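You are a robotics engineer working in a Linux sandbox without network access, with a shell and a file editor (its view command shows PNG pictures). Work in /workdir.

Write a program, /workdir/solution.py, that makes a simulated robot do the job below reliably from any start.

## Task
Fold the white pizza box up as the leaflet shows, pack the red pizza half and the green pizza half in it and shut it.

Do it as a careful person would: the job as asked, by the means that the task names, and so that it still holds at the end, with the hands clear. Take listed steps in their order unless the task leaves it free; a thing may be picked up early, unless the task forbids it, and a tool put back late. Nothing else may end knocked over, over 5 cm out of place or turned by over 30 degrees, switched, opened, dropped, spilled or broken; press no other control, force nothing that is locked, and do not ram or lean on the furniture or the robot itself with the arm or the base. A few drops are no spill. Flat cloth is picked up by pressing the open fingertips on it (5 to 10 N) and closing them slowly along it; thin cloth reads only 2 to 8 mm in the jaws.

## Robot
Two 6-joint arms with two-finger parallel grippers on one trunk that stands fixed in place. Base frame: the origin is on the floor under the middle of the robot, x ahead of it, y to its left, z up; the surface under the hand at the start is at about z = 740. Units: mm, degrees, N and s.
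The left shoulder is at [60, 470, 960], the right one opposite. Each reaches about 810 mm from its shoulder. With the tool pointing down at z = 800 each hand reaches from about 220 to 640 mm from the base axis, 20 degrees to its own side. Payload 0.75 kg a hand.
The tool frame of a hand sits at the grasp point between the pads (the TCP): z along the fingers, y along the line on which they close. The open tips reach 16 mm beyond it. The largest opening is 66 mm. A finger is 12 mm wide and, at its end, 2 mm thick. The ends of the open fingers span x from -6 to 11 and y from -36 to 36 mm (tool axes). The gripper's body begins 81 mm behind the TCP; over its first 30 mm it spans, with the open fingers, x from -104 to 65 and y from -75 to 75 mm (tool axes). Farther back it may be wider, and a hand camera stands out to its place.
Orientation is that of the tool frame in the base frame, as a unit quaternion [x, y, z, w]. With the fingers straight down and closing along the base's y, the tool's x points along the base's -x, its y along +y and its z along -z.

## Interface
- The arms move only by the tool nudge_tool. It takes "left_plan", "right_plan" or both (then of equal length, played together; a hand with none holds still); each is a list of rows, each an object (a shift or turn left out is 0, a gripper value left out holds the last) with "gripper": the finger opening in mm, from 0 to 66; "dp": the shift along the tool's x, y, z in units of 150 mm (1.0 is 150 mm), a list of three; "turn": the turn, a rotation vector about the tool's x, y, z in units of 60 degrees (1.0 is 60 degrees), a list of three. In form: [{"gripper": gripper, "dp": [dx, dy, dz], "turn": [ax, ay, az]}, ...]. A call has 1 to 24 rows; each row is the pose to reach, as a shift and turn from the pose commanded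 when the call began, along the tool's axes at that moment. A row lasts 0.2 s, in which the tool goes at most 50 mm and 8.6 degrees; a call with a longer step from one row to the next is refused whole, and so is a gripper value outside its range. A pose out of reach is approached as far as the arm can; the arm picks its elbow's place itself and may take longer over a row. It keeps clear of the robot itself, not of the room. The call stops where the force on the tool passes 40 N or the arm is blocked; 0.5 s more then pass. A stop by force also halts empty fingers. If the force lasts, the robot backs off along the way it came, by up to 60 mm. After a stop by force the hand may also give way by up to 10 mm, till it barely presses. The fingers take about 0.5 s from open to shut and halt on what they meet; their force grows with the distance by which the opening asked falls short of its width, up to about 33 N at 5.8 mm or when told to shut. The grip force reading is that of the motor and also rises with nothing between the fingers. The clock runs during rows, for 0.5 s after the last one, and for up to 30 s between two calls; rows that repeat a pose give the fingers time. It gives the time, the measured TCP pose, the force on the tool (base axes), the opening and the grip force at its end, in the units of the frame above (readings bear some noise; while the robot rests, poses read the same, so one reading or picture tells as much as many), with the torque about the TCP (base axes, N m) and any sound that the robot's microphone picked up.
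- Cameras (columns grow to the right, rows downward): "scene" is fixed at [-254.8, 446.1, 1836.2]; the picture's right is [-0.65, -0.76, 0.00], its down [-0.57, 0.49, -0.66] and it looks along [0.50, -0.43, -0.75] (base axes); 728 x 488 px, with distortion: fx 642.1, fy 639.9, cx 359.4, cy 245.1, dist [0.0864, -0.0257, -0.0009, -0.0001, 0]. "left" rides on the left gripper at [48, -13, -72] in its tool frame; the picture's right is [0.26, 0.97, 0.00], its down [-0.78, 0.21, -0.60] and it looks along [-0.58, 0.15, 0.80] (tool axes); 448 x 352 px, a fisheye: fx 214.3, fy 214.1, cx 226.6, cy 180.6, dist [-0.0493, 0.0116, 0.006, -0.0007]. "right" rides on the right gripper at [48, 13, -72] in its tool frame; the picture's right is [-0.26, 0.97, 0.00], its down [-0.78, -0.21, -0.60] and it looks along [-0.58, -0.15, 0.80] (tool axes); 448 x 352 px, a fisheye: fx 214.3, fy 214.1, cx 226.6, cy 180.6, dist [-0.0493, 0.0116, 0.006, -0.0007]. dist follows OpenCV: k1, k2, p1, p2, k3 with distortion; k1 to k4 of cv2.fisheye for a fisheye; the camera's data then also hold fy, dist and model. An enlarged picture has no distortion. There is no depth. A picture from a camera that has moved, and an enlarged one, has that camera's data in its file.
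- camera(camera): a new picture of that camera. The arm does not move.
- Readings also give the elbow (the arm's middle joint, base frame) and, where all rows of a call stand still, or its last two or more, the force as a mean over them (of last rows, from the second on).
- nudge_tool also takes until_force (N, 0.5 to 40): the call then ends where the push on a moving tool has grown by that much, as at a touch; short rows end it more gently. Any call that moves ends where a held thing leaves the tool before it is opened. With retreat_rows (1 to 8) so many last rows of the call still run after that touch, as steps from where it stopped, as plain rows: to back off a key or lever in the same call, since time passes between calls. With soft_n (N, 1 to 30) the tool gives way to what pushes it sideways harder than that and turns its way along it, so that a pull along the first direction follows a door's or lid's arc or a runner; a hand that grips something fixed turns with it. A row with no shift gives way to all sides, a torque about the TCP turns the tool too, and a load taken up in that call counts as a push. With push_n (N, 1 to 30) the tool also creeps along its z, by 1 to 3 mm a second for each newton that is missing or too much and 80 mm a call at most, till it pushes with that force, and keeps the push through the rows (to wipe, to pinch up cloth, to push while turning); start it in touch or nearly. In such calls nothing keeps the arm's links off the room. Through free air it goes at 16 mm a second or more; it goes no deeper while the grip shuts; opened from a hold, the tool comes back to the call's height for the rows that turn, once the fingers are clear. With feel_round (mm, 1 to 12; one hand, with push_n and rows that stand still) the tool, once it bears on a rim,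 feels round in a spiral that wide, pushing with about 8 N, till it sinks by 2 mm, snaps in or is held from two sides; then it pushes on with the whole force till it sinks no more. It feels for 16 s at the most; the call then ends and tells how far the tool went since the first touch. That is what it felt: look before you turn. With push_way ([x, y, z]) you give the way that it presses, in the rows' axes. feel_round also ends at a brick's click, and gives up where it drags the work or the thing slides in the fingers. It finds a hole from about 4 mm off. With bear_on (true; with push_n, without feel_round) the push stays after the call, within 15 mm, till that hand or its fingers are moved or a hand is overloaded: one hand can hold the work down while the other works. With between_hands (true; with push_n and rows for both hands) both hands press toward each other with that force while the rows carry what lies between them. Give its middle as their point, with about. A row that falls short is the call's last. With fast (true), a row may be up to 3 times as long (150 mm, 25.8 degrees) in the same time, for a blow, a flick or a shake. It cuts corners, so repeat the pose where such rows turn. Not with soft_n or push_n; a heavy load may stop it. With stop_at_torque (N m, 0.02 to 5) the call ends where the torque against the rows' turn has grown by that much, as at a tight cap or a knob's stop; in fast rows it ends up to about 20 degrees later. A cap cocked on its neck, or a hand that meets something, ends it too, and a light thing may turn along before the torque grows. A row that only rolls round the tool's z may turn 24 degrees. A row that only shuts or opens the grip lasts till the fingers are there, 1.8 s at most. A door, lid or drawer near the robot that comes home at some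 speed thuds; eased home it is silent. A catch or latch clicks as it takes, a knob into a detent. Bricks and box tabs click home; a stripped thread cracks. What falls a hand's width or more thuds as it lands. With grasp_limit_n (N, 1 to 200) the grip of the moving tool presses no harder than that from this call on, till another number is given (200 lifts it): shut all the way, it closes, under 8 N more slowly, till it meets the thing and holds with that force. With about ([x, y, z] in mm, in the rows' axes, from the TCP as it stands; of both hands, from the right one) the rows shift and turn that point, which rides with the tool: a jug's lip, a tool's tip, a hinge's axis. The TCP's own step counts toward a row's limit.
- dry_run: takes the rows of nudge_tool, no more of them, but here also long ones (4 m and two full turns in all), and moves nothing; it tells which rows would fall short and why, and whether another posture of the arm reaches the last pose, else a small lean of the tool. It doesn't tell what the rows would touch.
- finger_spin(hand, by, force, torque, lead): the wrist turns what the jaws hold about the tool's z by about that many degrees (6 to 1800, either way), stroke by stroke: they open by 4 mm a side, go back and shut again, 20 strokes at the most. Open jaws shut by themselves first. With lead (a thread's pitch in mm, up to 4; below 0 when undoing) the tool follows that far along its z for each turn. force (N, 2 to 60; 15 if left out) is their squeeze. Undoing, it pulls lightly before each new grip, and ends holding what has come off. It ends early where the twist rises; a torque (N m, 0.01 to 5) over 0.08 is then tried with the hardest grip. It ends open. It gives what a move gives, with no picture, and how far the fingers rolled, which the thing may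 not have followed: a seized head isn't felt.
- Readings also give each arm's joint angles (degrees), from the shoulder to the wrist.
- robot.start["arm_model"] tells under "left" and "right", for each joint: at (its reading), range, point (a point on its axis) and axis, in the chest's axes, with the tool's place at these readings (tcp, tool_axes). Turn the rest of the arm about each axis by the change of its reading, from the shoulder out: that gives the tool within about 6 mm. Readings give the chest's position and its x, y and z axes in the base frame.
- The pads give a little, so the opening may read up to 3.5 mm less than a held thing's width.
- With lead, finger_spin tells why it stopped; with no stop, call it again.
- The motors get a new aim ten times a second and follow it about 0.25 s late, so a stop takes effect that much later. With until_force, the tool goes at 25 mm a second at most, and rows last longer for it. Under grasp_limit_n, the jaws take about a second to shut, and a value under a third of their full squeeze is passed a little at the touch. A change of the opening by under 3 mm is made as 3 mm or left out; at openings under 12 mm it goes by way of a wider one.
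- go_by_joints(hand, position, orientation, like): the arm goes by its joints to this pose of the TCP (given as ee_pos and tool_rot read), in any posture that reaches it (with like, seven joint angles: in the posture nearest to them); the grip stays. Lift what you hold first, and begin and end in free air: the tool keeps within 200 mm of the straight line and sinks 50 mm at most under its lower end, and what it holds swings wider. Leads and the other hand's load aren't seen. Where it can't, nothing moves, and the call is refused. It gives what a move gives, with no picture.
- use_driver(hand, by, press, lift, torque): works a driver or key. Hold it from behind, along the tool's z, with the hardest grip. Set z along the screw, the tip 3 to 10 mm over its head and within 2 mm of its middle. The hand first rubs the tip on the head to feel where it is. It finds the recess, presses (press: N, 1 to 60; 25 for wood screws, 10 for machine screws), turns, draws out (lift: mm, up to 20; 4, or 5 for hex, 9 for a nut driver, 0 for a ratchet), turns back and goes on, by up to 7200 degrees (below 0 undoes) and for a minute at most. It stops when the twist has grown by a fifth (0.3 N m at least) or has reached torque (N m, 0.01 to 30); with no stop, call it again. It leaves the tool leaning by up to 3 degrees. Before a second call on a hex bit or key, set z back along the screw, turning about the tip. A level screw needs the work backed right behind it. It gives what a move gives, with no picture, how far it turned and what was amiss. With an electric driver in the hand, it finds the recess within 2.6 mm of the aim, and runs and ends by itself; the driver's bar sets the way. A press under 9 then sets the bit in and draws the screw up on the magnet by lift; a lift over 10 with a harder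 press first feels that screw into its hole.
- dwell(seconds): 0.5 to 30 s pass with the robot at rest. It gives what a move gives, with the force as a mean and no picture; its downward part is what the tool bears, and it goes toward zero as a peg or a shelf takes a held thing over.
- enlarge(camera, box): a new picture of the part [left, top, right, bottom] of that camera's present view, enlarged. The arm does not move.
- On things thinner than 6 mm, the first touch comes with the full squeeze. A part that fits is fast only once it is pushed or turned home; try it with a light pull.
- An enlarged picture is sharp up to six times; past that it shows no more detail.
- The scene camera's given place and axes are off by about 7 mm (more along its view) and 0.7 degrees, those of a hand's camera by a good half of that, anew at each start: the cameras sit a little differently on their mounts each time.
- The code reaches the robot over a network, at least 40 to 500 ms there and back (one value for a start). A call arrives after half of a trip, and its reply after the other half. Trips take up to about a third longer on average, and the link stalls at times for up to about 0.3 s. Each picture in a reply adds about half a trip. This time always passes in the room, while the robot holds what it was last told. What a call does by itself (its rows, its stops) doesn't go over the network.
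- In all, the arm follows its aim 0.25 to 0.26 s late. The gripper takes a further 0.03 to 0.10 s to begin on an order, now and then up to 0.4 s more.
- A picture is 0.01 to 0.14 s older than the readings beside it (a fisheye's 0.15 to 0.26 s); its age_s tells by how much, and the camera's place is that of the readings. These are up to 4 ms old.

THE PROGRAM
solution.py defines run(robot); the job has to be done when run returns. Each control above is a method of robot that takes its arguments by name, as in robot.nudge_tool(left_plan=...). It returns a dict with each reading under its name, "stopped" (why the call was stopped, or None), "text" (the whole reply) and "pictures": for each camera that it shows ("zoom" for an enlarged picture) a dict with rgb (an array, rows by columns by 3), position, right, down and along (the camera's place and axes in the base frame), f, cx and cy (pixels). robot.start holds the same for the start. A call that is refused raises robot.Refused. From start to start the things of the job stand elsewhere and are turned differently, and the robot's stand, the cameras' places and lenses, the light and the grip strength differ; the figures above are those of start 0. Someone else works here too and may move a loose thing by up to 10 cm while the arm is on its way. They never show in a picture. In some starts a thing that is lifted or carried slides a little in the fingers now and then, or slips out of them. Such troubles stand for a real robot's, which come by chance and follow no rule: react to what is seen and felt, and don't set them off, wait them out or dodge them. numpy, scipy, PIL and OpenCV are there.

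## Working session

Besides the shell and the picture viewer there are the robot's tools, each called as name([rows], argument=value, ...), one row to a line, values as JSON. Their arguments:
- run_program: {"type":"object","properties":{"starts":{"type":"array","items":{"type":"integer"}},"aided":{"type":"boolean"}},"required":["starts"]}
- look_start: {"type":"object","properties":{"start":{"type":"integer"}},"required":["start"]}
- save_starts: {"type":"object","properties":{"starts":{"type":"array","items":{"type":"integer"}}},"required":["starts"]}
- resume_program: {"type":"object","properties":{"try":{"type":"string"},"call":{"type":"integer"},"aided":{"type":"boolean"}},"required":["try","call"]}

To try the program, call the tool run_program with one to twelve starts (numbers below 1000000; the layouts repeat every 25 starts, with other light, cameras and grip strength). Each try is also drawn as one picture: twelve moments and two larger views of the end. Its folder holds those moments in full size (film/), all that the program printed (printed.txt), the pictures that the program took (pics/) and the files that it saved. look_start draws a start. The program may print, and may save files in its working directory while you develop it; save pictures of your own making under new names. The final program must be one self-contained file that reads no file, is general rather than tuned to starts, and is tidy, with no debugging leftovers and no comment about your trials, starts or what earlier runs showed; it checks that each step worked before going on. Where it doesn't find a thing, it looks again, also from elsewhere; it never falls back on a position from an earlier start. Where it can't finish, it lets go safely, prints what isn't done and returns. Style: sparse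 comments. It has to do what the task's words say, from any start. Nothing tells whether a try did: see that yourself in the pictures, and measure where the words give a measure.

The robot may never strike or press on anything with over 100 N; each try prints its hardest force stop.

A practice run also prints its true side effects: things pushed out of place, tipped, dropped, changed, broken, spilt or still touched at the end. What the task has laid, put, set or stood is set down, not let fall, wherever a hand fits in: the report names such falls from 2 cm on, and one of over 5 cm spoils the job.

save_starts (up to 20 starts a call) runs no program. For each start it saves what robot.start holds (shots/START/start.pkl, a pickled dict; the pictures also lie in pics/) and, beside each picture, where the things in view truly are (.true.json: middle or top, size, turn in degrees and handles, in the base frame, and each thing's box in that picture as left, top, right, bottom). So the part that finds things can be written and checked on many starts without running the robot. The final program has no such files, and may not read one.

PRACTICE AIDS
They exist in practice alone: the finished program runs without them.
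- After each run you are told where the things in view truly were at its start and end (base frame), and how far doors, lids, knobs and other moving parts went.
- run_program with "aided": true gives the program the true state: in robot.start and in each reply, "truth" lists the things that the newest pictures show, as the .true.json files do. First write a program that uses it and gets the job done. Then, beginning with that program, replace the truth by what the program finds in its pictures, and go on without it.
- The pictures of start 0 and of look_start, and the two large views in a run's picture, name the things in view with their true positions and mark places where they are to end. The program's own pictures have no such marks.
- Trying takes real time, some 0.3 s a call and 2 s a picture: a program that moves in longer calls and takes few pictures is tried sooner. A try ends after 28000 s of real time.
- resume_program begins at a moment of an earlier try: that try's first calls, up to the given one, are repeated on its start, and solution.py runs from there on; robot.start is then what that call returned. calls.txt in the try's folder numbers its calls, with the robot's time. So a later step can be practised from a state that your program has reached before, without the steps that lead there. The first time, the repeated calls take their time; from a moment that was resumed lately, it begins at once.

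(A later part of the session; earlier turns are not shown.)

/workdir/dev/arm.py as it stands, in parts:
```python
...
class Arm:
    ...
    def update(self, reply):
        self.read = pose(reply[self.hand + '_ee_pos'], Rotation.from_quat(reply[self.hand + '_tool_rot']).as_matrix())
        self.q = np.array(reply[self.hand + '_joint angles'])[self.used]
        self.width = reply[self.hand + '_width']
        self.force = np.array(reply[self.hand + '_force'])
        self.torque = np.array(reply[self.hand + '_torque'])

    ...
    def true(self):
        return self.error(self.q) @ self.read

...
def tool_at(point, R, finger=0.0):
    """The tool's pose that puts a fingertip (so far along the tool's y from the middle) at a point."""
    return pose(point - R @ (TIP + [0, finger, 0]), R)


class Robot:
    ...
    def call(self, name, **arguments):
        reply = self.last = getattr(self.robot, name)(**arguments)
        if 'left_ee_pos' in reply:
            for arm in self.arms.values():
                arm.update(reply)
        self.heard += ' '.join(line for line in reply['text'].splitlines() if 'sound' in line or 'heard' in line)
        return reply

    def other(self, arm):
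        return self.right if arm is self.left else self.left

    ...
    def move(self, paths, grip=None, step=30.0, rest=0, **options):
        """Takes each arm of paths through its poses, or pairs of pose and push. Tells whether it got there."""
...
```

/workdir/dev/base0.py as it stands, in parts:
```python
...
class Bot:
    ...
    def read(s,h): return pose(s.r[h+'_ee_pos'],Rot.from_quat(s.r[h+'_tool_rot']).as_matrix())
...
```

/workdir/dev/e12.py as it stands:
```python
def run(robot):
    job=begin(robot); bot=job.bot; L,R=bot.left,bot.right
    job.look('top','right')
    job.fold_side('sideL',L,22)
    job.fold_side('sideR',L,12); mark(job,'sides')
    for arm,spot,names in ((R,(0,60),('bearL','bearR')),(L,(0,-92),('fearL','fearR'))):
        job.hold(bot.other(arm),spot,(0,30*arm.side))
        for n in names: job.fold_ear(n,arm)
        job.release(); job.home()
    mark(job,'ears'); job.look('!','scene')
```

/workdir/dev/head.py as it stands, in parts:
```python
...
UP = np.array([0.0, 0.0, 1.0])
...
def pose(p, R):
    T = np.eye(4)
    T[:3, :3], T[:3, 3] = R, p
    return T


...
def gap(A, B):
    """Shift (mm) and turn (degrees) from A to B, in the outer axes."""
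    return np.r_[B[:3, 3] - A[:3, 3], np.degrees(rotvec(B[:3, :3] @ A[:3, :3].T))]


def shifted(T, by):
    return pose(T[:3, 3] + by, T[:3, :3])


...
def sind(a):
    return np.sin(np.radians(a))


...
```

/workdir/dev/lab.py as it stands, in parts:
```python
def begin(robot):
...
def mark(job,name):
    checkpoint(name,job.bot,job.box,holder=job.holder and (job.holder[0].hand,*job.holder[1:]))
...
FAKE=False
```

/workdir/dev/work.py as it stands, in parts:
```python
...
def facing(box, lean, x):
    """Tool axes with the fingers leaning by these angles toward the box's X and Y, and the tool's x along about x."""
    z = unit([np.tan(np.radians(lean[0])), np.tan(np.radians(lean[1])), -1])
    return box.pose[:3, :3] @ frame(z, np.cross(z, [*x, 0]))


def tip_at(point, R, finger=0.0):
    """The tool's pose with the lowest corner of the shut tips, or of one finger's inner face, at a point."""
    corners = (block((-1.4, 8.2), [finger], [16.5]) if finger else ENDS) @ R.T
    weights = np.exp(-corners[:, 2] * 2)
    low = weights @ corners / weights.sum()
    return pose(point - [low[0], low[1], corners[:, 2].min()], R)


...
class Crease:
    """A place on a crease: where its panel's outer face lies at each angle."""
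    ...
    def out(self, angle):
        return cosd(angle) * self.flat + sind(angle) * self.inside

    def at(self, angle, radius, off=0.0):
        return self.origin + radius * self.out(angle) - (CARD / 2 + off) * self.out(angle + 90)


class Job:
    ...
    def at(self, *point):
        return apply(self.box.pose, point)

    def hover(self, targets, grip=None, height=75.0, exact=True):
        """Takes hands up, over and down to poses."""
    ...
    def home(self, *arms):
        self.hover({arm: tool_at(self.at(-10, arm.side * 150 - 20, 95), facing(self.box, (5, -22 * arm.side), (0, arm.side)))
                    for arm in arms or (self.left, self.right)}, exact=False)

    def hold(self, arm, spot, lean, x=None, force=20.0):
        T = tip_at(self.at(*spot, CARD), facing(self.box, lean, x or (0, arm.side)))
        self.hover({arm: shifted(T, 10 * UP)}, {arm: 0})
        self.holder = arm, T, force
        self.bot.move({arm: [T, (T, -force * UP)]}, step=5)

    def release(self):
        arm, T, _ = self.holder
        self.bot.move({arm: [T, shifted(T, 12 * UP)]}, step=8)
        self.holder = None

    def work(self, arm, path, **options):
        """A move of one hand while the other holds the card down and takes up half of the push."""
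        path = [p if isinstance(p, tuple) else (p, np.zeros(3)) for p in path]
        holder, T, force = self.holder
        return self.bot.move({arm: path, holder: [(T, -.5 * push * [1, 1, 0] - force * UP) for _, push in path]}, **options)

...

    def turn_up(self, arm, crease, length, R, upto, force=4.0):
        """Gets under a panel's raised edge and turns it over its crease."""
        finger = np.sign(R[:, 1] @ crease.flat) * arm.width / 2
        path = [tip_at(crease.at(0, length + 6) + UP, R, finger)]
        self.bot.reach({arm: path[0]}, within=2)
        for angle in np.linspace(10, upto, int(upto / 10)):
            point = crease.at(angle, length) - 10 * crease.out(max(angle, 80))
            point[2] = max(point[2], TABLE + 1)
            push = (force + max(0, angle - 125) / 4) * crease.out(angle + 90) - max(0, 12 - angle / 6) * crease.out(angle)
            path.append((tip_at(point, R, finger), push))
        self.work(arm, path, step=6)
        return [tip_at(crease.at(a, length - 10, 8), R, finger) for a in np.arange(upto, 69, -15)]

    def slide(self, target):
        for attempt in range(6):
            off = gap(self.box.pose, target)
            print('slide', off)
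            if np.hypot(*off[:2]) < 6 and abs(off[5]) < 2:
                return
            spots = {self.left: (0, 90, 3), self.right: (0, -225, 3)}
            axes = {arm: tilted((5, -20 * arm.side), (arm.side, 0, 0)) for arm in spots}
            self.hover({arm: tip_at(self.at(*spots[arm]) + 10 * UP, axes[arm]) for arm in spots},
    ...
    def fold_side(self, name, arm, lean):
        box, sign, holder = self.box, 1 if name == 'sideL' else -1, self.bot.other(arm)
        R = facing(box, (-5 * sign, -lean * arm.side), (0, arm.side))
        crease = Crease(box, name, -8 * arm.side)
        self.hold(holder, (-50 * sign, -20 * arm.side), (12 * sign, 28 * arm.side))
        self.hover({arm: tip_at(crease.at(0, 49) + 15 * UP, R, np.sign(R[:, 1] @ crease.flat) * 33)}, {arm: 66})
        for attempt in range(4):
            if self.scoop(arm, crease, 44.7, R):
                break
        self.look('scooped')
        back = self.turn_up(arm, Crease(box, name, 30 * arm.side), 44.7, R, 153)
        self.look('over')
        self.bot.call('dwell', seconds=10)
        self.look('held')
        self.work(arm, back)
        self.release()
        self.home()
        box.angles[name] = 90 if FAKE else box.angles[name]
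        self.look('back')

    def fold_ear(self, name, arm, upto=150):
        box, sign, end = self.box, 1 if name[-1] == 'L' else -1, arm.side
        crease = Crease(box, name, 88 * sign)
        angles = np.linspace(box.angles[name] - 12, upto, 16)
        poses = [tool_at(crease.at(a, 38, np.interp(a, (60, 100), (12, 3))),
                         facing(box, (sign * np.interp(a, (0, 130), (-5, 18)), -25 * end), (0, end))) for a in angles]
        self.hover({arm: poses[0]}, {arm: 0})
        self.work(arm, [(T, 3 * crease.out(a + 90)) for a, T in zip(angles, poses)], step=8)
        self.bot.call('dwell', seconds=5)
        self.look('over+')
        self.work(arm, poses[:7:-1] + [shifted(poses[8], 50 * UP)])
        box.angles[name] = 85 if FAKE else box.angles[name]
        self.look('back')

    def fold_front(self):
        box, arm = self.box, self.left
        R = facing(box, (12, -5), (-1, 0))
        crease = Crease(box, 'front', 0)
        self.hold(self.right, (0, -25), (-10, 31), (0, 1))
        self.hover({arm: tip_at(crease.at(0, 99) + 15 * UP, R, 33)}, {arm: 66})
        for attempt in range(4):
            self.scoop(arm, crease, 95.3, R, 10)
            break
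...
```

```bash
cd /workdir
python3 - <<'E'
s=open('/workdir/dev/work.py').read()
a=s.index("    def fold_ear"); b=s.index("    def fold_front")
s=s[:a]+'''    def fold_ear(self, name, arm, upto=150):
        box, sign, end = self.box, 1 if name[-1] == 'L' else -1, arm.side
        crease = Crease(box, name, 88 * sign)
        angles = np.linspace(box.angles[name] - 8, upto, 18)
        poses = []
        for a in angles:
            lean = sign * np.interp(a, (45, 90, 150), (-4, 0, 18)), -end * np.interp(a, (0, 90, 150), (0, 22, 25))
            R = facing(box, lean, (0, end))
            poses.append(tool_at(crease.at(a, 46 + 3 * end, 1 + 4 * abs(sind(a))), R, 15 * np.sign(R[:, 1] @ box.pose[:3, 0] * sign)))
        self.hover({arm: poses[0]}, {arm: 30})
        path = [(T, 3 * crease.out(a + 90)) for a, T in zip(angles, poses)]
        self.work(arm, path[:8], step=8)
        self.look('half')
        self.work(arm, path[8:], step=8)
        self.bot.call('dwell', seconds=5)
        self.look('over+')
        self.work(arm, poses[:9:-1] + [shifted(poses[10], 50 * UP)])
        box.angles[name] = 85 if FAKE else box.angles[name]
        self.look('back')

'''+s[b:]
s=s.replace("""        self.work(arm, path, step=6)
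        return [tip_at""","""        self.work(arm, path, step=6)
        T, push = path[-1]
        for extra in (4, 8, 12, 0):
            self.bot.call('dwell', seconds=3)
            short = gap(arm.true, T)[:3] @ crease.out(upto + 90)
            print('short %.1f' % short, arm.force)
            if short < 0 or arm.force[2] > 26 or not extra:
                break
            self.work(arm, [(T, push + extra * crease.out(upto + 90))])
        self.bot.call('dwell', seconds=5)
        return [tip_at""").replace("        self.bot.call('dwell', seconds=10)\n        self.look('held')\n","")
s=s.replace("self.hold(holder, (-50 * sign, -20 * arm.side), (12 * sign, 28 * arm.side))","self.hold(holder, (-55 * sign, -8 * arm.side), (12 * sign, 28 * arm.side), force=23)").replace("crease = Crease(box, name, -8 * arm.side)","crease = Crease(box, name, 0)").replace("Crease(box, name, 30 * arm.side)","Crease(box, name, 22 * arm.side)")
s=s.replace("box.angles[name] = 90 if FAKE else box.angles[name]","box.angles.update({name: 90, 'fear' + name[-1]: -38, 'bear' + name[-1]: -38} if FAKE else {})")
open('/workdir/dev/work.py','w').write(s)
E
./mk @028/placed work dbg lab e12; python3 fake.py
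```

```text
028_start9 [['39', '50.8', 's', 'dwell']]
mark sides
  ** fold_ear:873<run:1017 right stretched right MISS q=[ 45.  70.  13.   5. 100. -43.]
  ** fold_ear:873<run:1017 right stretched right MISS q=[ 45.  70.  24.   4.  89. -43.]
  ** fold_ear:875<run:1017 right MISS q=[ 45.  70.  24.   4.  89. -43.]
  ** fold_ear:877<run:1017 gap 0 dummy-dummy
  ** fold_ear:880<run:1017 gap 0 dummy-dummy
  ** fold_ear:877<run:1017 gap 0 dummy-dummy
  ** fold_ear:880<run:1017 gap 0 dummy-dummy
mark ears
```

```bash
cd /workdir && python3 - <<'E'
import json,glob
for s in range(25):
    T={}
    for f in glob.glob(f'shots/{s}/pics/*.true.json'):
        for x in json.load(open(f))['things']: T[x['name']]=x
    g=lambda n:('%4.0f %4.0f %4.0f'%(*T[n]['centre'][:2],T[n]['yaw']) if n in T else '   -    -    -')
    b=T.get('white pizza box'); 
    print('%2d box'%s,('%4.0f %4.0f %4.0f'%(*b['centre'][:2],(b['yaw']+360)%360-180) if b else '      -       '),'| red',g('red pizza half'),'| green',g('green pizza half'),'|',[(n[:14],[int(v) for v in x['centre'][:2]],x.get('size')) for n,x in T.items() if 'pizza' not in n and 'centre' in x and 'pole' not in n])
E
```

```text
 0 box  352   75  -20 | red  593  -29   91 | green  594 -119  -89 | [('parasol canopy', [398, -435], [120.0, 120.0, 40.0])]
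 1 box  365  109   11 | red  598  112   86 | green  591   22  -94 | [('parasol canopy', [398, -435], [120.0, 120.0, 40.0]), ('peg strip', [543, -460], [50.0, 50.0, 17.0])]
 2 box  411   93   -7 | red  598 -166  -89 | green  597  -76   91 | [('parasol canopy', [398, -485], [120.0, 120.0, 40.0])]
 3 box  410  -54   32 | red  601  150   96 | green  610   60  -84 | []
 4 box  381  -68   -7 | red  605   40   95 | green  613  -50  -85 | []
 5 box  385  -11    5 | red  587   28   97 | green  598  -61  -83 | []
 6 box  389  -39   17 | red  612 -187  -83 | green  601  -98   97 | []
 7 box  391   15   -5 | red  580 -145  -87 | green  576  -55   93 | [('parasol canopy', [398, -535], [120.0, 120.0, 40.0])]
 8 box  348  -19   19 | red  603  -25   90 | green  603 -115  -90 | []
 9 box  383   38   -6 | red  574   71   92 | green  576  -19  -88 | []
10 box  440  -41   12 | red  654 -171  -86 | green  648  -81   94 | []
11 box  363   42  -12 | red  560   48   89 | green  558  -42  -91 | [('toy serving bo', [559, 3], [180.0, 116.0, 8.0])]
12 box  371 -109   -1 | red  589  130   96 | green  597   40  -84 | []
13 box  321  -16  -22 | red  575  176   86 | green  567   86  -94 | []
14 box  354    6  -15 | red  565  114   90 | green  565   24  -90 | []
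15 box  343   12  -13 | red  564   89   81 | green  550    0  -99 | []
16 box  335  128    9 | red  557   82   89 | green  555   -8  -91 | []
17 box  319   -1    7 | red  545  131   94 | green  551   41  -86 | []
18 box  388 -102    0 | red  586  114   88 | green  582   24  -92 | []
19 box  299  118   10 | red  545   37   78 | green  526  -51 -102 | [('toy serving bo', [535, -7], [180.0, 116.0, 8.0])]
20 box  368  154  -29 | red  546   43   89 | green  543  -47  -91 | []
21 box  352  -20    4 | red  608  154   92 | green  611   64  -88 | []
22 box  336  144  -24 | red  543  122  100 | green  558   33  -80 | []
23 box  346  -88    7 | red  593   67   88 | green  590  -23  -92 | []
24 box  384   98   -9 | red  582  103   91 | green  584   13  -89 | []
```

```bash
cd /workdir
python3 - <<'E'
s=open('/workdir/dev/work.py').read()
s=s.replace("x or (0, arm.side)","x or (0, -arm.side)").replace("np.interp(a, (0, 90, 150), (0, 22, 25))","np.interp(a, (0, 90, 150), (4, 22, 25))")
s=s.replace("self.hold(holder, (-55 * sign, -8 * arm.side), (12 * sign, 28 * arm.side), force=23)","self.hold(holder, (-55 * sign, -5 * arm.side), (12 * sign, 30 * arm.side), force=23)").replace("Crease(box, name, 22 * arm.side)","Crease(box, name, 10 * arm.side)")
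open('/workdir/dev/work.py','w').write(s)
E
sed -i "s/    job.fold_side('sideL',L,22)/    job.slide(planar(366,25,0)); job.home(); mark(job,'placed')\n&/" dev/e12.py
./mk @028/placed work dbg lab e12; python3 fake.py
```

```text
028_start9 [['39', '50.8', 's', 'dwell']]
mark placed
  ** hold:762<fold_side:850<run:1014 right q5 small
  ** scoop:787<fold_side:853<run:1014 right q5 small
  ** scoop:796<fold_side:853<run:1014 right q5 small
  ** scoop:802<fold_side:853<run:1014 right q5 small
  ** turn_up:815<fold_side:856<run:1014 right q5 small
  ** turn_up:823<fold_side:856<run:1014 right q5 small
  ** turn_up:823<fold_side:856<run:1014 right q5 small
  ** turn_up:823<fold_side:856<run:1014 right q5 small
  ** fold_side:858<run:1014 right q5 small
  ** release:766<fold_side:859<run:1014 right q5 small
  ** turn_up:809<fold_side:856<run:1015 gap 6 rail-platform
  ** turn_up:815<fold_side:856<run:1015 gap 6 rail-platform
  ** turn_up:823<fold_side:856<run:1015 gap 7 f+-f-
  ** turn_up:823<fold_side:856<run:1015 gap 7 f+-f-
  ** turn_up:823<fold_side:856<run:1015 gap 7 f+-f-
mark sides
  ** fold_ear:873<run:1018 gap 5 rail-platform
  ** fold_ear:875<run:1018 gap 5 rail-platform
mark ears
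```

```bash
cd /workdir && sed -i 's/(12 \* sign, 30 \* arm.side), force=23)/(9 * sign - 5, (28 - 2 * sign) * arm.side), force=23)/' dev/work.py && ./mk @028/placed work dbg lab e12; python3 fake.py
```

```text
028_start9 [['39', '50.8', 's', 'dwell']]
mark placed
  ** turn_up:815<fold_side:856<run:1014 gap 0 f--cam
  ** turn_up:823<fold_side:856<run:1014 gap 0 f--cam
  ** turn_up:823<fold_side:856<run:1014 gap 0 f--cam
  ** turn_up:823<fold_side:856<run:1014 gap 0 f--cam
  ** fold_side:858<run:1014 gap 0 f--cam
  ** turn_up:809<fold_side:856<run:1015 gap 6 rail-platform
  ** turn_up:815<fold_side:856<run:1015 gap 6 rail-platform
mark sides
  ** fold_ear:873<run:1018 gap 5 rail-platform
  ** fold_ear:875<run:1018 gap 5 rail-platform
mark ears
```

resume_program(try="028_start9", call=39, aided=true)

```text
start 9: the program ran to its end; ended at 368 s after 147 calls; force stops 1, the hardest at 40 N; side effects: none; picture: runs/033_start9/film.png
truly, at the start (base frame, mm): white pizza box middle [383.0, 38.0, 741.0], turned 174.0 degrees; red pizza half middle [574.0, 71.0, 756.0], turned 92.0 degrees; white pizza box inside top [383.0, 36.0, 743.0], turned 174.0 degrees; green pizza half middle [576.0, -19.0, 756.0], turned -88.0 degrees; white pizza box lid middle [364.0, -139.0, 741.0], turned to 0.0 degrees (shut 90.0, open 0.0); white pizza box lid flap middle [355.0, -221.0, 741.0], turned to 0.0 degrees (shut 90.0, open 0.0); white pizza box left lid wing middle [452.0, -152.0, 741.0], turned to 0.0 degrees (shut 90.0, open 0.0); white pizza box right front ear middle [295.0, 142.0, 741.0], turned to -0.0 degrees (shut 90.0, open 0.0); white pizza box right lid wing middle [275.0, -132.0, 741.0], turned to 0.0 degrees (shut 90.0, open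 0.0); white pizza box back wall middle [373.0, -53.0, 741.0], turned to -0.0 degrees (shut 90.0, open 0.0); white pizza box front wall middle [393.0, 129.0, 741.0], turned to -0.0 degrees (shut 90.0, open 0.0); white pizza box wall top middle [396.0, 155.0, 741.0], turned to -0.0 degrees (shut 90.0, open 0.0); white pizza box right side middle [284.0, 49.0, 741.0], turned to -0.0 degrees (shut 90.0, open 0.0); white pizza box inner wall middle [399.0, 180.0, 741.0], turned to 0.0 degrees (shut 90.0, open 0.0); white pizza box left back ear middle [471.0, -63.0, 741.0], turned to 0.0 degrees (shut 90.0, open 0.0); white pizza box right back ear middle [275.0, -42.0, 741.0], turned to 0.0 degrees (shut 90.0, open 0.0)
truly, at the end (base frame, mm): white pizza box middle [377.0, 34.0, 742.0], turned 178.0 degrees; red pizza half middle [574.0, 71.0, 756.0], turned 92.0 degrees; white pizza box inside top [377.0, 33.0, 743.0], turned 178.0 degrees; green pizza half middle [576.0, -19.0, 756.0], turned -88.0 degrees; white pizza box inner wall middle [382.0, 177.0, 742.0], turned to -0.0 degrees (shut 90.0, open 0.0); white pizza box wall top middle [381.0, 152.0, 742.0], turned to 0.1 degrees (shut 90.0, open 0.0); white pizza box front wall middle [380.0, 126.0, 742.0], turned to 0.1 degrees (shut 90.0, open 0.0); white pizza box left front ear middle [429.0, 99.0, 766.0], turned to 88.7 degrees (shut 90.0, open 0.0); white pizza box lid middle [370.0, -144.0, 742.0], turned to 0.0 degrees (shut 90.0, open 0.0); white pizza box right front ear middle [281.0, 132.0, 742.0], turned to -0.0 degrees (shut 90.0, open 0.0); white pizza box back wall middle [373.0, -57.0, 742.0], turned to -0.0 degrees (shut 90.0, open 0.0); white pizza box left back ear middle [427.0, -34.0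, 766.0], turned to 88.7 degrees (shut 90.0, open 0.0); white pizza box right lid wing middle [281.0, -143.0, 742.0], turned to 0.0 degrees (shut 90.0, open 0.0); white pizza box left lid wing middle [459.0, -150.0, 742.0], turned to 0.1 degrees (shut 90.0, open 0.0); white pizza box lid flap middle [367.0, -226.0, 742.0], turned to 0.0 degrees (shut 90.0, open 0.0); white pizza box left side middle [455.0, 31.0, 764.0], turned to 85.0 degrees (shut 90.0, open 0.0)
truly, parts that move: white pizza box lid turns from 90 (shut) to 0 (open) degrees: 0 at the start, -0.1 to 0.2 on the way, 0 at the end; white pizza box lid flap turns from 90 (shut) to 0 (open) degrees: 0 at the start, 0 to 0.1 on the way, 0 at the end; white pizza box left lid wing turns from 90 (shut) to 0 (open) degrees: 0 at the start, 0 to 0.1 on the way, 0.1 at the end; white pizza box right front ear turns from 90 (shut) to 0 (open) degrees: -0 at the start, -0.1 to 0.1 on the way, -0 at the end; white pizza box right lid wing turns from 90 (shut) to 0 (open) degrees: 0 at the start, 0 to 0 on the way, 0 at the end; white pizza box back wall turns from 90 (shut) to 0 (open) degrees: -0 at the start, -0 to 0.3 on the way, -0 at the end; white pizza box front wall turns from 90 (shut) to 0 (open) degrees: -0 at the start, -0 to 0.1 on the way, 0.1 at the end; white pizza box wall top turns from 90 (shut) to 0 (open) degrees: -0 at the start, -0 to 0.1 on the way, 0.1 at the end
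top | box [0. 0.] -0  
slide [-11.2 -20.    0.    0.    0.    1. ]
 | box [ -4.7 -15.1] -0  
slide [-6.2 -5.   0.   0.   0.   1. ]
 | box [-2. -2.] -0  
slide [-4.2 -3.   0.   0.   0.   1. ]
scoop [-0.5  1.5] 24 -2.8 14.5 slip -0.1
scoop [-0.5  1.5] 32 -7.0 24.8 slip -1.0
scooped | box [-0.  1.] -0 sideL=10.2 
  !! close 0 f- cam
short 1.6 [ 6.3 -0.4 14.1]
  !! close 0 f- cam
short -5.0 [ 6.6 -1.4 13.7]
over | box [-1.  2.] 1 sideL=159.6 fearL=-75.0 bearL=-74.9 
  !! close 0 f- cam
back | box [0. 0.] 0 fearL=-41.7 bearL=-41.7 
scoop [-8.7  0.3] 24 -40.3 26.3 slip 23.1
scoop [-9.5  0.4] 24 -40.1 26.2 slip 22.2
scoop [-9.9  0.3] 24 -39.1 25.7 slip 21.2
scoop [-10.6   0.9] 24 -39.1 24.5 slip 21.2
scooped | box [11.  3.] -2 sideL=81.6 fearL=-33.4 bearL=-38.5 
short -14.0 [-6.8  6.7  1.9]
over | box [0. 0.] 0  
back | box [0. 0.] 0  
half | box [0. 0.] 0 sideL=87.9 bearL=44.0 
over+ | box [0. 0.] 0 sideL=85.3 bearL=151.6 | l [-0.6 56.1  5. ] F[-1.  3. 25.] w0 | r [ 41.  -32.3  14.5] F[-6. -9.  3.] w30 
back | box [0. 0.] 0 bearL=88.8 
half | box [0. 0.] 0  
over+ | box [0. 0.] 0  | l [-0.5 56.   5. ] F[-0. -1. 17.] w0 | r [-75.3 -32.4  14. ] F[-6. -7.  3.] w30 
back | box [0. 0.] 0  
half | box [0. 0.] 0 sideL=86.7 fearL=46.2 
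over+ | box [0. 0.] 0 sideL=85.0 fearL=151.5 | l [36.1 25.3 12.7] F[-4.  4.  3.] w30 | r [  0.5 -87.8   5.4] F[-1. -4. 26.] w0 
back | box [0. 0.] 0 fearL=88.7 
stopped: stopped in row 1 (left hand): the force on the tool passed its limit at 40 N (the readings are from after the stop); the commanded pose is now the measured one
half | box [ 3.1 -1.9] 0  
over+ | box [0. 0.] 0  | l [-72.3  23.   28.8] F[-6.  5.  3.] w30 | r [ -4.7 -83.5   5.6] F[ 3.  5. -2.] w0 
back | box [ 0. -1.] 0  
! | box [0. 0.] 0 sideL=85.0 fearL=88.7 bearL=88.7
```

```bash
cd /workdir
python3 - <<'E'
s=open('/workdir/dev/work.py').read()
s=s.replace("self.hold(holder, (-55 * sign, -5 * arm.side), (9 * sign - 5, (28 - 2 * sign) * arm.side), force=23)",
"self.hold(holder, *(((-42, -5), (4, 27)) if sign > 0 else ((60, -5), (-14, 30))), force=23)")
s=s.replace("        back = self.turn_up(arm, Crease(box, name, 10 * arm.side), 44.7, R, 153)","        back = self.turn_up(arm, Crease(box, name, 10 * arm.side), 44.7, R, 153, width=24 if sign > 0 else 66)")
s=s.replace("def turn_up(self, arm, crease, length, R, upto, force=4.0):","def turn_up(self, arm, crease, length, R, upto, force=4.0, width=24):")
s=s.replace("""        finger = np.sign(R[:, 1] @ crease.flat) * arm.width / 2
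        path = [tip_at(crease.at(0, length + 6) + UP, R, finger)]
""","""        finger = np.sign(R[:, 1] @ crease.flat) * width / 2
        path = [tip_at(crease.at(0, length + 6) + UP, R, finger)]
        self.bot.move({arm: tip_at(crease.at(0, length + 10) + 22 * UP, R, finger)})
        self.bot.move({arm: arm.goal}, {arm: width}, rest=3)
""")
open('/workdir/dev/work.py','w').write(s)
E
cat > dev/e12.py <<'E'
def run(robot):
    job=begin(robot); bot=job.bot; L,R=bot.left,bot.right
    job.look('top','right')
    job.fold_side('sideR',L,12)
    job.fold_side('sideL',L,22); mark(job,'sides')
    for arm,spot,names in ((R,(0,55),('bearL','bearR')),(L,(0,-92),('fearL','fearR'))):
        job.hold(bot.other(arm),spot,(0,30*arm.side))
        for n in names: job.fold_ear(n,arm)
        job.release(); job.home()
    mark(job,'ears'); job.look('!','scene')
E
./mk @033/placed work dbg lab e12; python3 fake.py
```

```text
033_start9 [['55', '72.4', 's', 'dwell']]
  ** turn_up:817<fold_side:858<run:1016 gap 5 rail-cam
  ** turn_up:825<fold_side:858<run:1016 gap 5 rail-cam
  ** turn_up:825<fold_side:858<run:1016 gap 5 rail-cam
  ** turn_up:825<fold_side:858<run:1016 gap 5 rail-cam
mark sides
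mark ears
```

resume_program(try="033_start9", call=55, aided=true)

```text
start 9: the program ran to its end; ended at 340 s after 121 calls; force stops 0; side effects: none; picture: runs/034_start9/film.png
truly, at the start (base frame, mm): white pizza box middle [383.0, 38.0, 741.0], turned 174.0 degrees; red pizza half middle [574.0, 71.0, 756.0], turned 92.0 degrees; white pizza box inside top [383.0, 36.0, 743.0], turned 174.0 degrees; green pizza half middle [576.0, -19.0, 756.0], turned -88.0 degrees; white pizza box lid middle [364.0, -139.0, 741.0], turned to 0.0 degrees (shut 90.0, open 0.0); white pizza box lid flap middle [355.0, -221.0, 741.0], turned to 0.0 degrees (shut 90.0, open 0.0); white pizza box left lid wing middle [452.0, -152.0, 741.0], turned to 0.0 degrees (shut 90.0, open 0.0); white pizza box right front ear middle [295.0, 142.0, 741.0], turned to -0.0 degrees (shut 90.0, open 0.0); white pizza box right lid wing middle [275.0, -132.0, 741.0], turned to 0.0 degrees (shut 90.0, open 0.0); white pizza box back wall middle [373.0, -53.0, 741.0], turned to -0.0 degrees (shut 90.0, open 0.0); white pizza box front wall middle [393.0, 129.0, 741.0], turned to -0.0 degrees (shut 90.0, open 0.0); white pizza box wall top middle [396.0, 155.0, 741.0], turned to -0.0 degrees (shut 90.0, open 0.0); white pizza box right side middle [284.0, 49.0, 741.0], turned to -0.0 degrees (shut 90.0, open 0.0); white pizza box inner wall middle [399.0, 180.0, 741.0], turned to 0.0 degrees (shut 90.0, open 0.0); white pizza box left back ear middle [471.0, -63.0, 741.0], turned to 0.0 degrees (shut 90.0, open 0.0); white pizza box right back ear middle [275.0, -42.0, 741.0], turned to 0.0 degrees (shut 90.0, open 0.0)
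truly, at the end (base frame, mm): white pizza box middle [367.0, 32.0, 742.0], turned 180.0 degrees; red pizza half middle [574.0, 71.0, 756.0], turned 92.0 degrees; green pizza half middle [576.0, -19.0, 756.0], turned -88.0 degrees; white pizza box inner wall middle [368.0, 176.0, 742.0], turned to -0.0 degrees (shut 90.0, open 0.0); white pizza box lid middle [366.0, -146.0, 742.0], turned to 0.2 degrees (shut 90.0, open 0.0); white pizza box wall top middle [368.0, 150.0, 742.0], turned to 0.1 degrees (shut 90.0, open 0.0); white pizza box right front ear middle [318.0, 97.0, 766.0], turned to 91.8 degrees (shut 90.0, open 0.0); white pizza box front wall middle [368.0, 124.0, 742.0], turned to 0.0 degrees (shut 90.0, open 0.0); white pizza box right lid wing middle [277.0, -148.0, 742.0], turned to 0.0 degrees (shut 90.0, open 0.0); white pizza box back wall middle [367.0, -59.0, 742.0], turned to -0.0 degrees (shut 90.0, open 0.0); white pizza box lid flap middle [366.0, -228.0, 742.0], turned to 0.1 degrees (shut 90.0, open 0.0); white pizza box right back ear middle [314.0, -34.0, 766.0], turned to 87.2 degrees (shut 90.0, open 0.0); white pizza box left lid wing middle [455.0, -149.0, 742.0], turned to 0.0 degrees (shut 90.0, open 0.0); white pizza box left front ear middle [467.0, 126.0, 744.0], turned to -0.4 degrees (shut 90.0, open 0.0); white pizza box right side middle [289.0, 33.0, 764.0], turned to 86.0 degrees (shut 90.0, open 0.0); white pizza box left back ear middle [465.0, -59.0, 744.0], turned to 0.0 degrees (shut 90.0, open 0.0)
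truly, parts that move: white pizza box lid turns from 90 (shut) to 0 (open) degrees: 0 at the start, 0 to 0.2 on the way, 0.2 at the end; white pizza box lid flap turns from 90 (shut) to 0 (open) degrees: 0 at the start, 0 to 0.1 on the way, 0.1 at the end; white pizza box left lid wing turns from 90 (shut) to 0 (open) degrees: 0 at the start, 0 to 0 on the way, 0 at the end; white pizza box right front ear turns from 90 (shut) to 0 (open) degrees: -0 at the start, -66.4 to 156.6 on the way, 91.8 at the end; white pizza box right lid wing turns from 90 (shut) to 0 (open) degrees: 0 at the start, 0 to 0 on the way, 0 at the end; white pizza box back wall turns from 90 (shut) to 0 (open) degrees: -0 at the start, -0 to 0.3 on the way, -0 at the end; white pizza box front wall turns from 90 (shut) to 0 (open) degrees: -0 at the start, -0 to -0 on the way, 0 at the end; white pizza box wall top turns from 90 (shut) to 0 (open) degrees: -0 at the start, -0 to 0.1 on the way, 0.1 at the end
top | box [0. 0.] -0  
scoop [0.4 0. ] 24 -3.3 18.2 slip -0.2
scoop [0.4 0. ] 32 -10.7 30.2 slip -0.7
scooped | box [1. 0.] -0 sideR=17.0 
short -2.6 [-6.   3.4  9.6]
over | box [0. 0.] -0 sideR=156.9 fearR=-66.4 bearR=-66.4 
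back | box [0. 0.] -0 sideR=92.6 fearR=-35.6 bearR=-35.7 
scoop [3.  1.4] 24 -2.4 16.6 slip 2.2
scoop [3.  1.4] 32 -5.3 22.9 slip 1.9
scooped | box [1. 1.] -0 sideL=10.2 
short -21.0 [ 5.5 -2.6  8.6]
over | box [-0.  1.] 1 sideL=10.8 
back | box [0. 0.] 0  
half | box [ 0. -1.] 0 sideL=6.3 
over+ | box [0. 0.] 0  | l [-0.8 52.3  4.9] F[-2.  3. 21.] w0 | r [ 65.3 -31.1  14.7] F[2. 1. 2.] w30 
back | box [0. 0.] 0  
half | box [0. 0.] 0 bearR=37.8 
over+ | box [0. 0.] 0 sideR=86.3 bearR=149.3 | l [-0.6 51.9  4.8] F[-4.  3. 20.] w0 | r [-34.1 -28.   10.2] F[-3. -7.  5.] w30 
back | box [0. 0.] 0 bearR=87.2 
half | box [1. 0.] 0  
over+ | box [0. 0.] 0  | l [60.6 26.3 12.5] F[ 2. -0.  3.] w30 | r [ -1.1 -87.9   5.3] F[-4. -7. 27.] w0 
back | box [0. 0.] 0  
half | box [0. 0.] 0 fearR=36.7 
over+ | box [0. 0.] 0 fearR=156.6 | l [-39.6  24.2   9.2] F[-5.  8.  6.] w30 | r [ -1.1 -87.8   5.3] F[-2. -1. 18.] w0 
back | box [0. 0.] 0 fearR=91.8 
! | box [0. 0.] 0 sideR=86.0 fearR=91.8 bearR=87.2
```

```bash
cd /workdir && ls && wc -l dev/*.py && cat mk
```

```text
__pycache__
dev
fake.py
last
mk
pics
runs
shots
solution.py
start0
tmp
  225 dev/arm.py
   68 dev/base0.py
   56 dev/cal.py
   56 dev/cal1.py
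   38 dev/cal2.py
   19 dev/cal3.py
   18 dev/cal4.py
   74 dev/dbg.py
   18 dev/e1.py
   39 dev/e10.py
   17 dev/e11.py
   10 dev/e12.py
    6 dev/e13.py
   19 dev/e14.py
   26 dev/e2.py
   32 dev/e3.py
   26 dev/e4.py
   19 dev/e5.py
   24 dev/e6.py
   21 dev/e7.py
   29 dev/e8.py
   22 dev/e9.py
   61 dev/fing.py
   14 dev/fr1.py
   16 dev/fr2.py
   85 dev/head.py
   22 dev/lab.py
   81 dev/model.py
   13 dev/plot.py
  236 dev/vision.py
  232 dev/work.py
 1622 total
#!/usr/bin/env python3
"""mk [@run/ck_name] parts...: builds solution.py"""
import sys,base64,py_compile,glob,pickle
args=sys.argv[1:]; ck=[a[1:] for a in args if a[0]=='@']; parts=[a for a in args if a[0]!='@']
text=''.join(open(f'/workdir/dev/{n}.py').read() for n in ['head','model','arm','vision','cal']+parts)
if ck:
    run,name=ck[0].split('/')
    f=glob.glob(f'/workdir/runs/{run}*/ck_{name}.pkl')[0]; raw=open(f,'rb').read()
    text+=f"\nSTATE='{base64.b64encode(raw).decode()}'\n"
    clock=pickle.loads(raw)['clock']; d=f.rsplit('/',1)[0]
    calls=[l.split() for l in open(d+'/calls.txt')]
    print(d.split('/')[-1],[c for c in calls if len(c)>3 and c[3]=='dwell' and abs(float(c[1])-clock)<.35])
open('/workdir/solution.py','w').write(text); py_compile.compile('/workdir/solution.py')
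```

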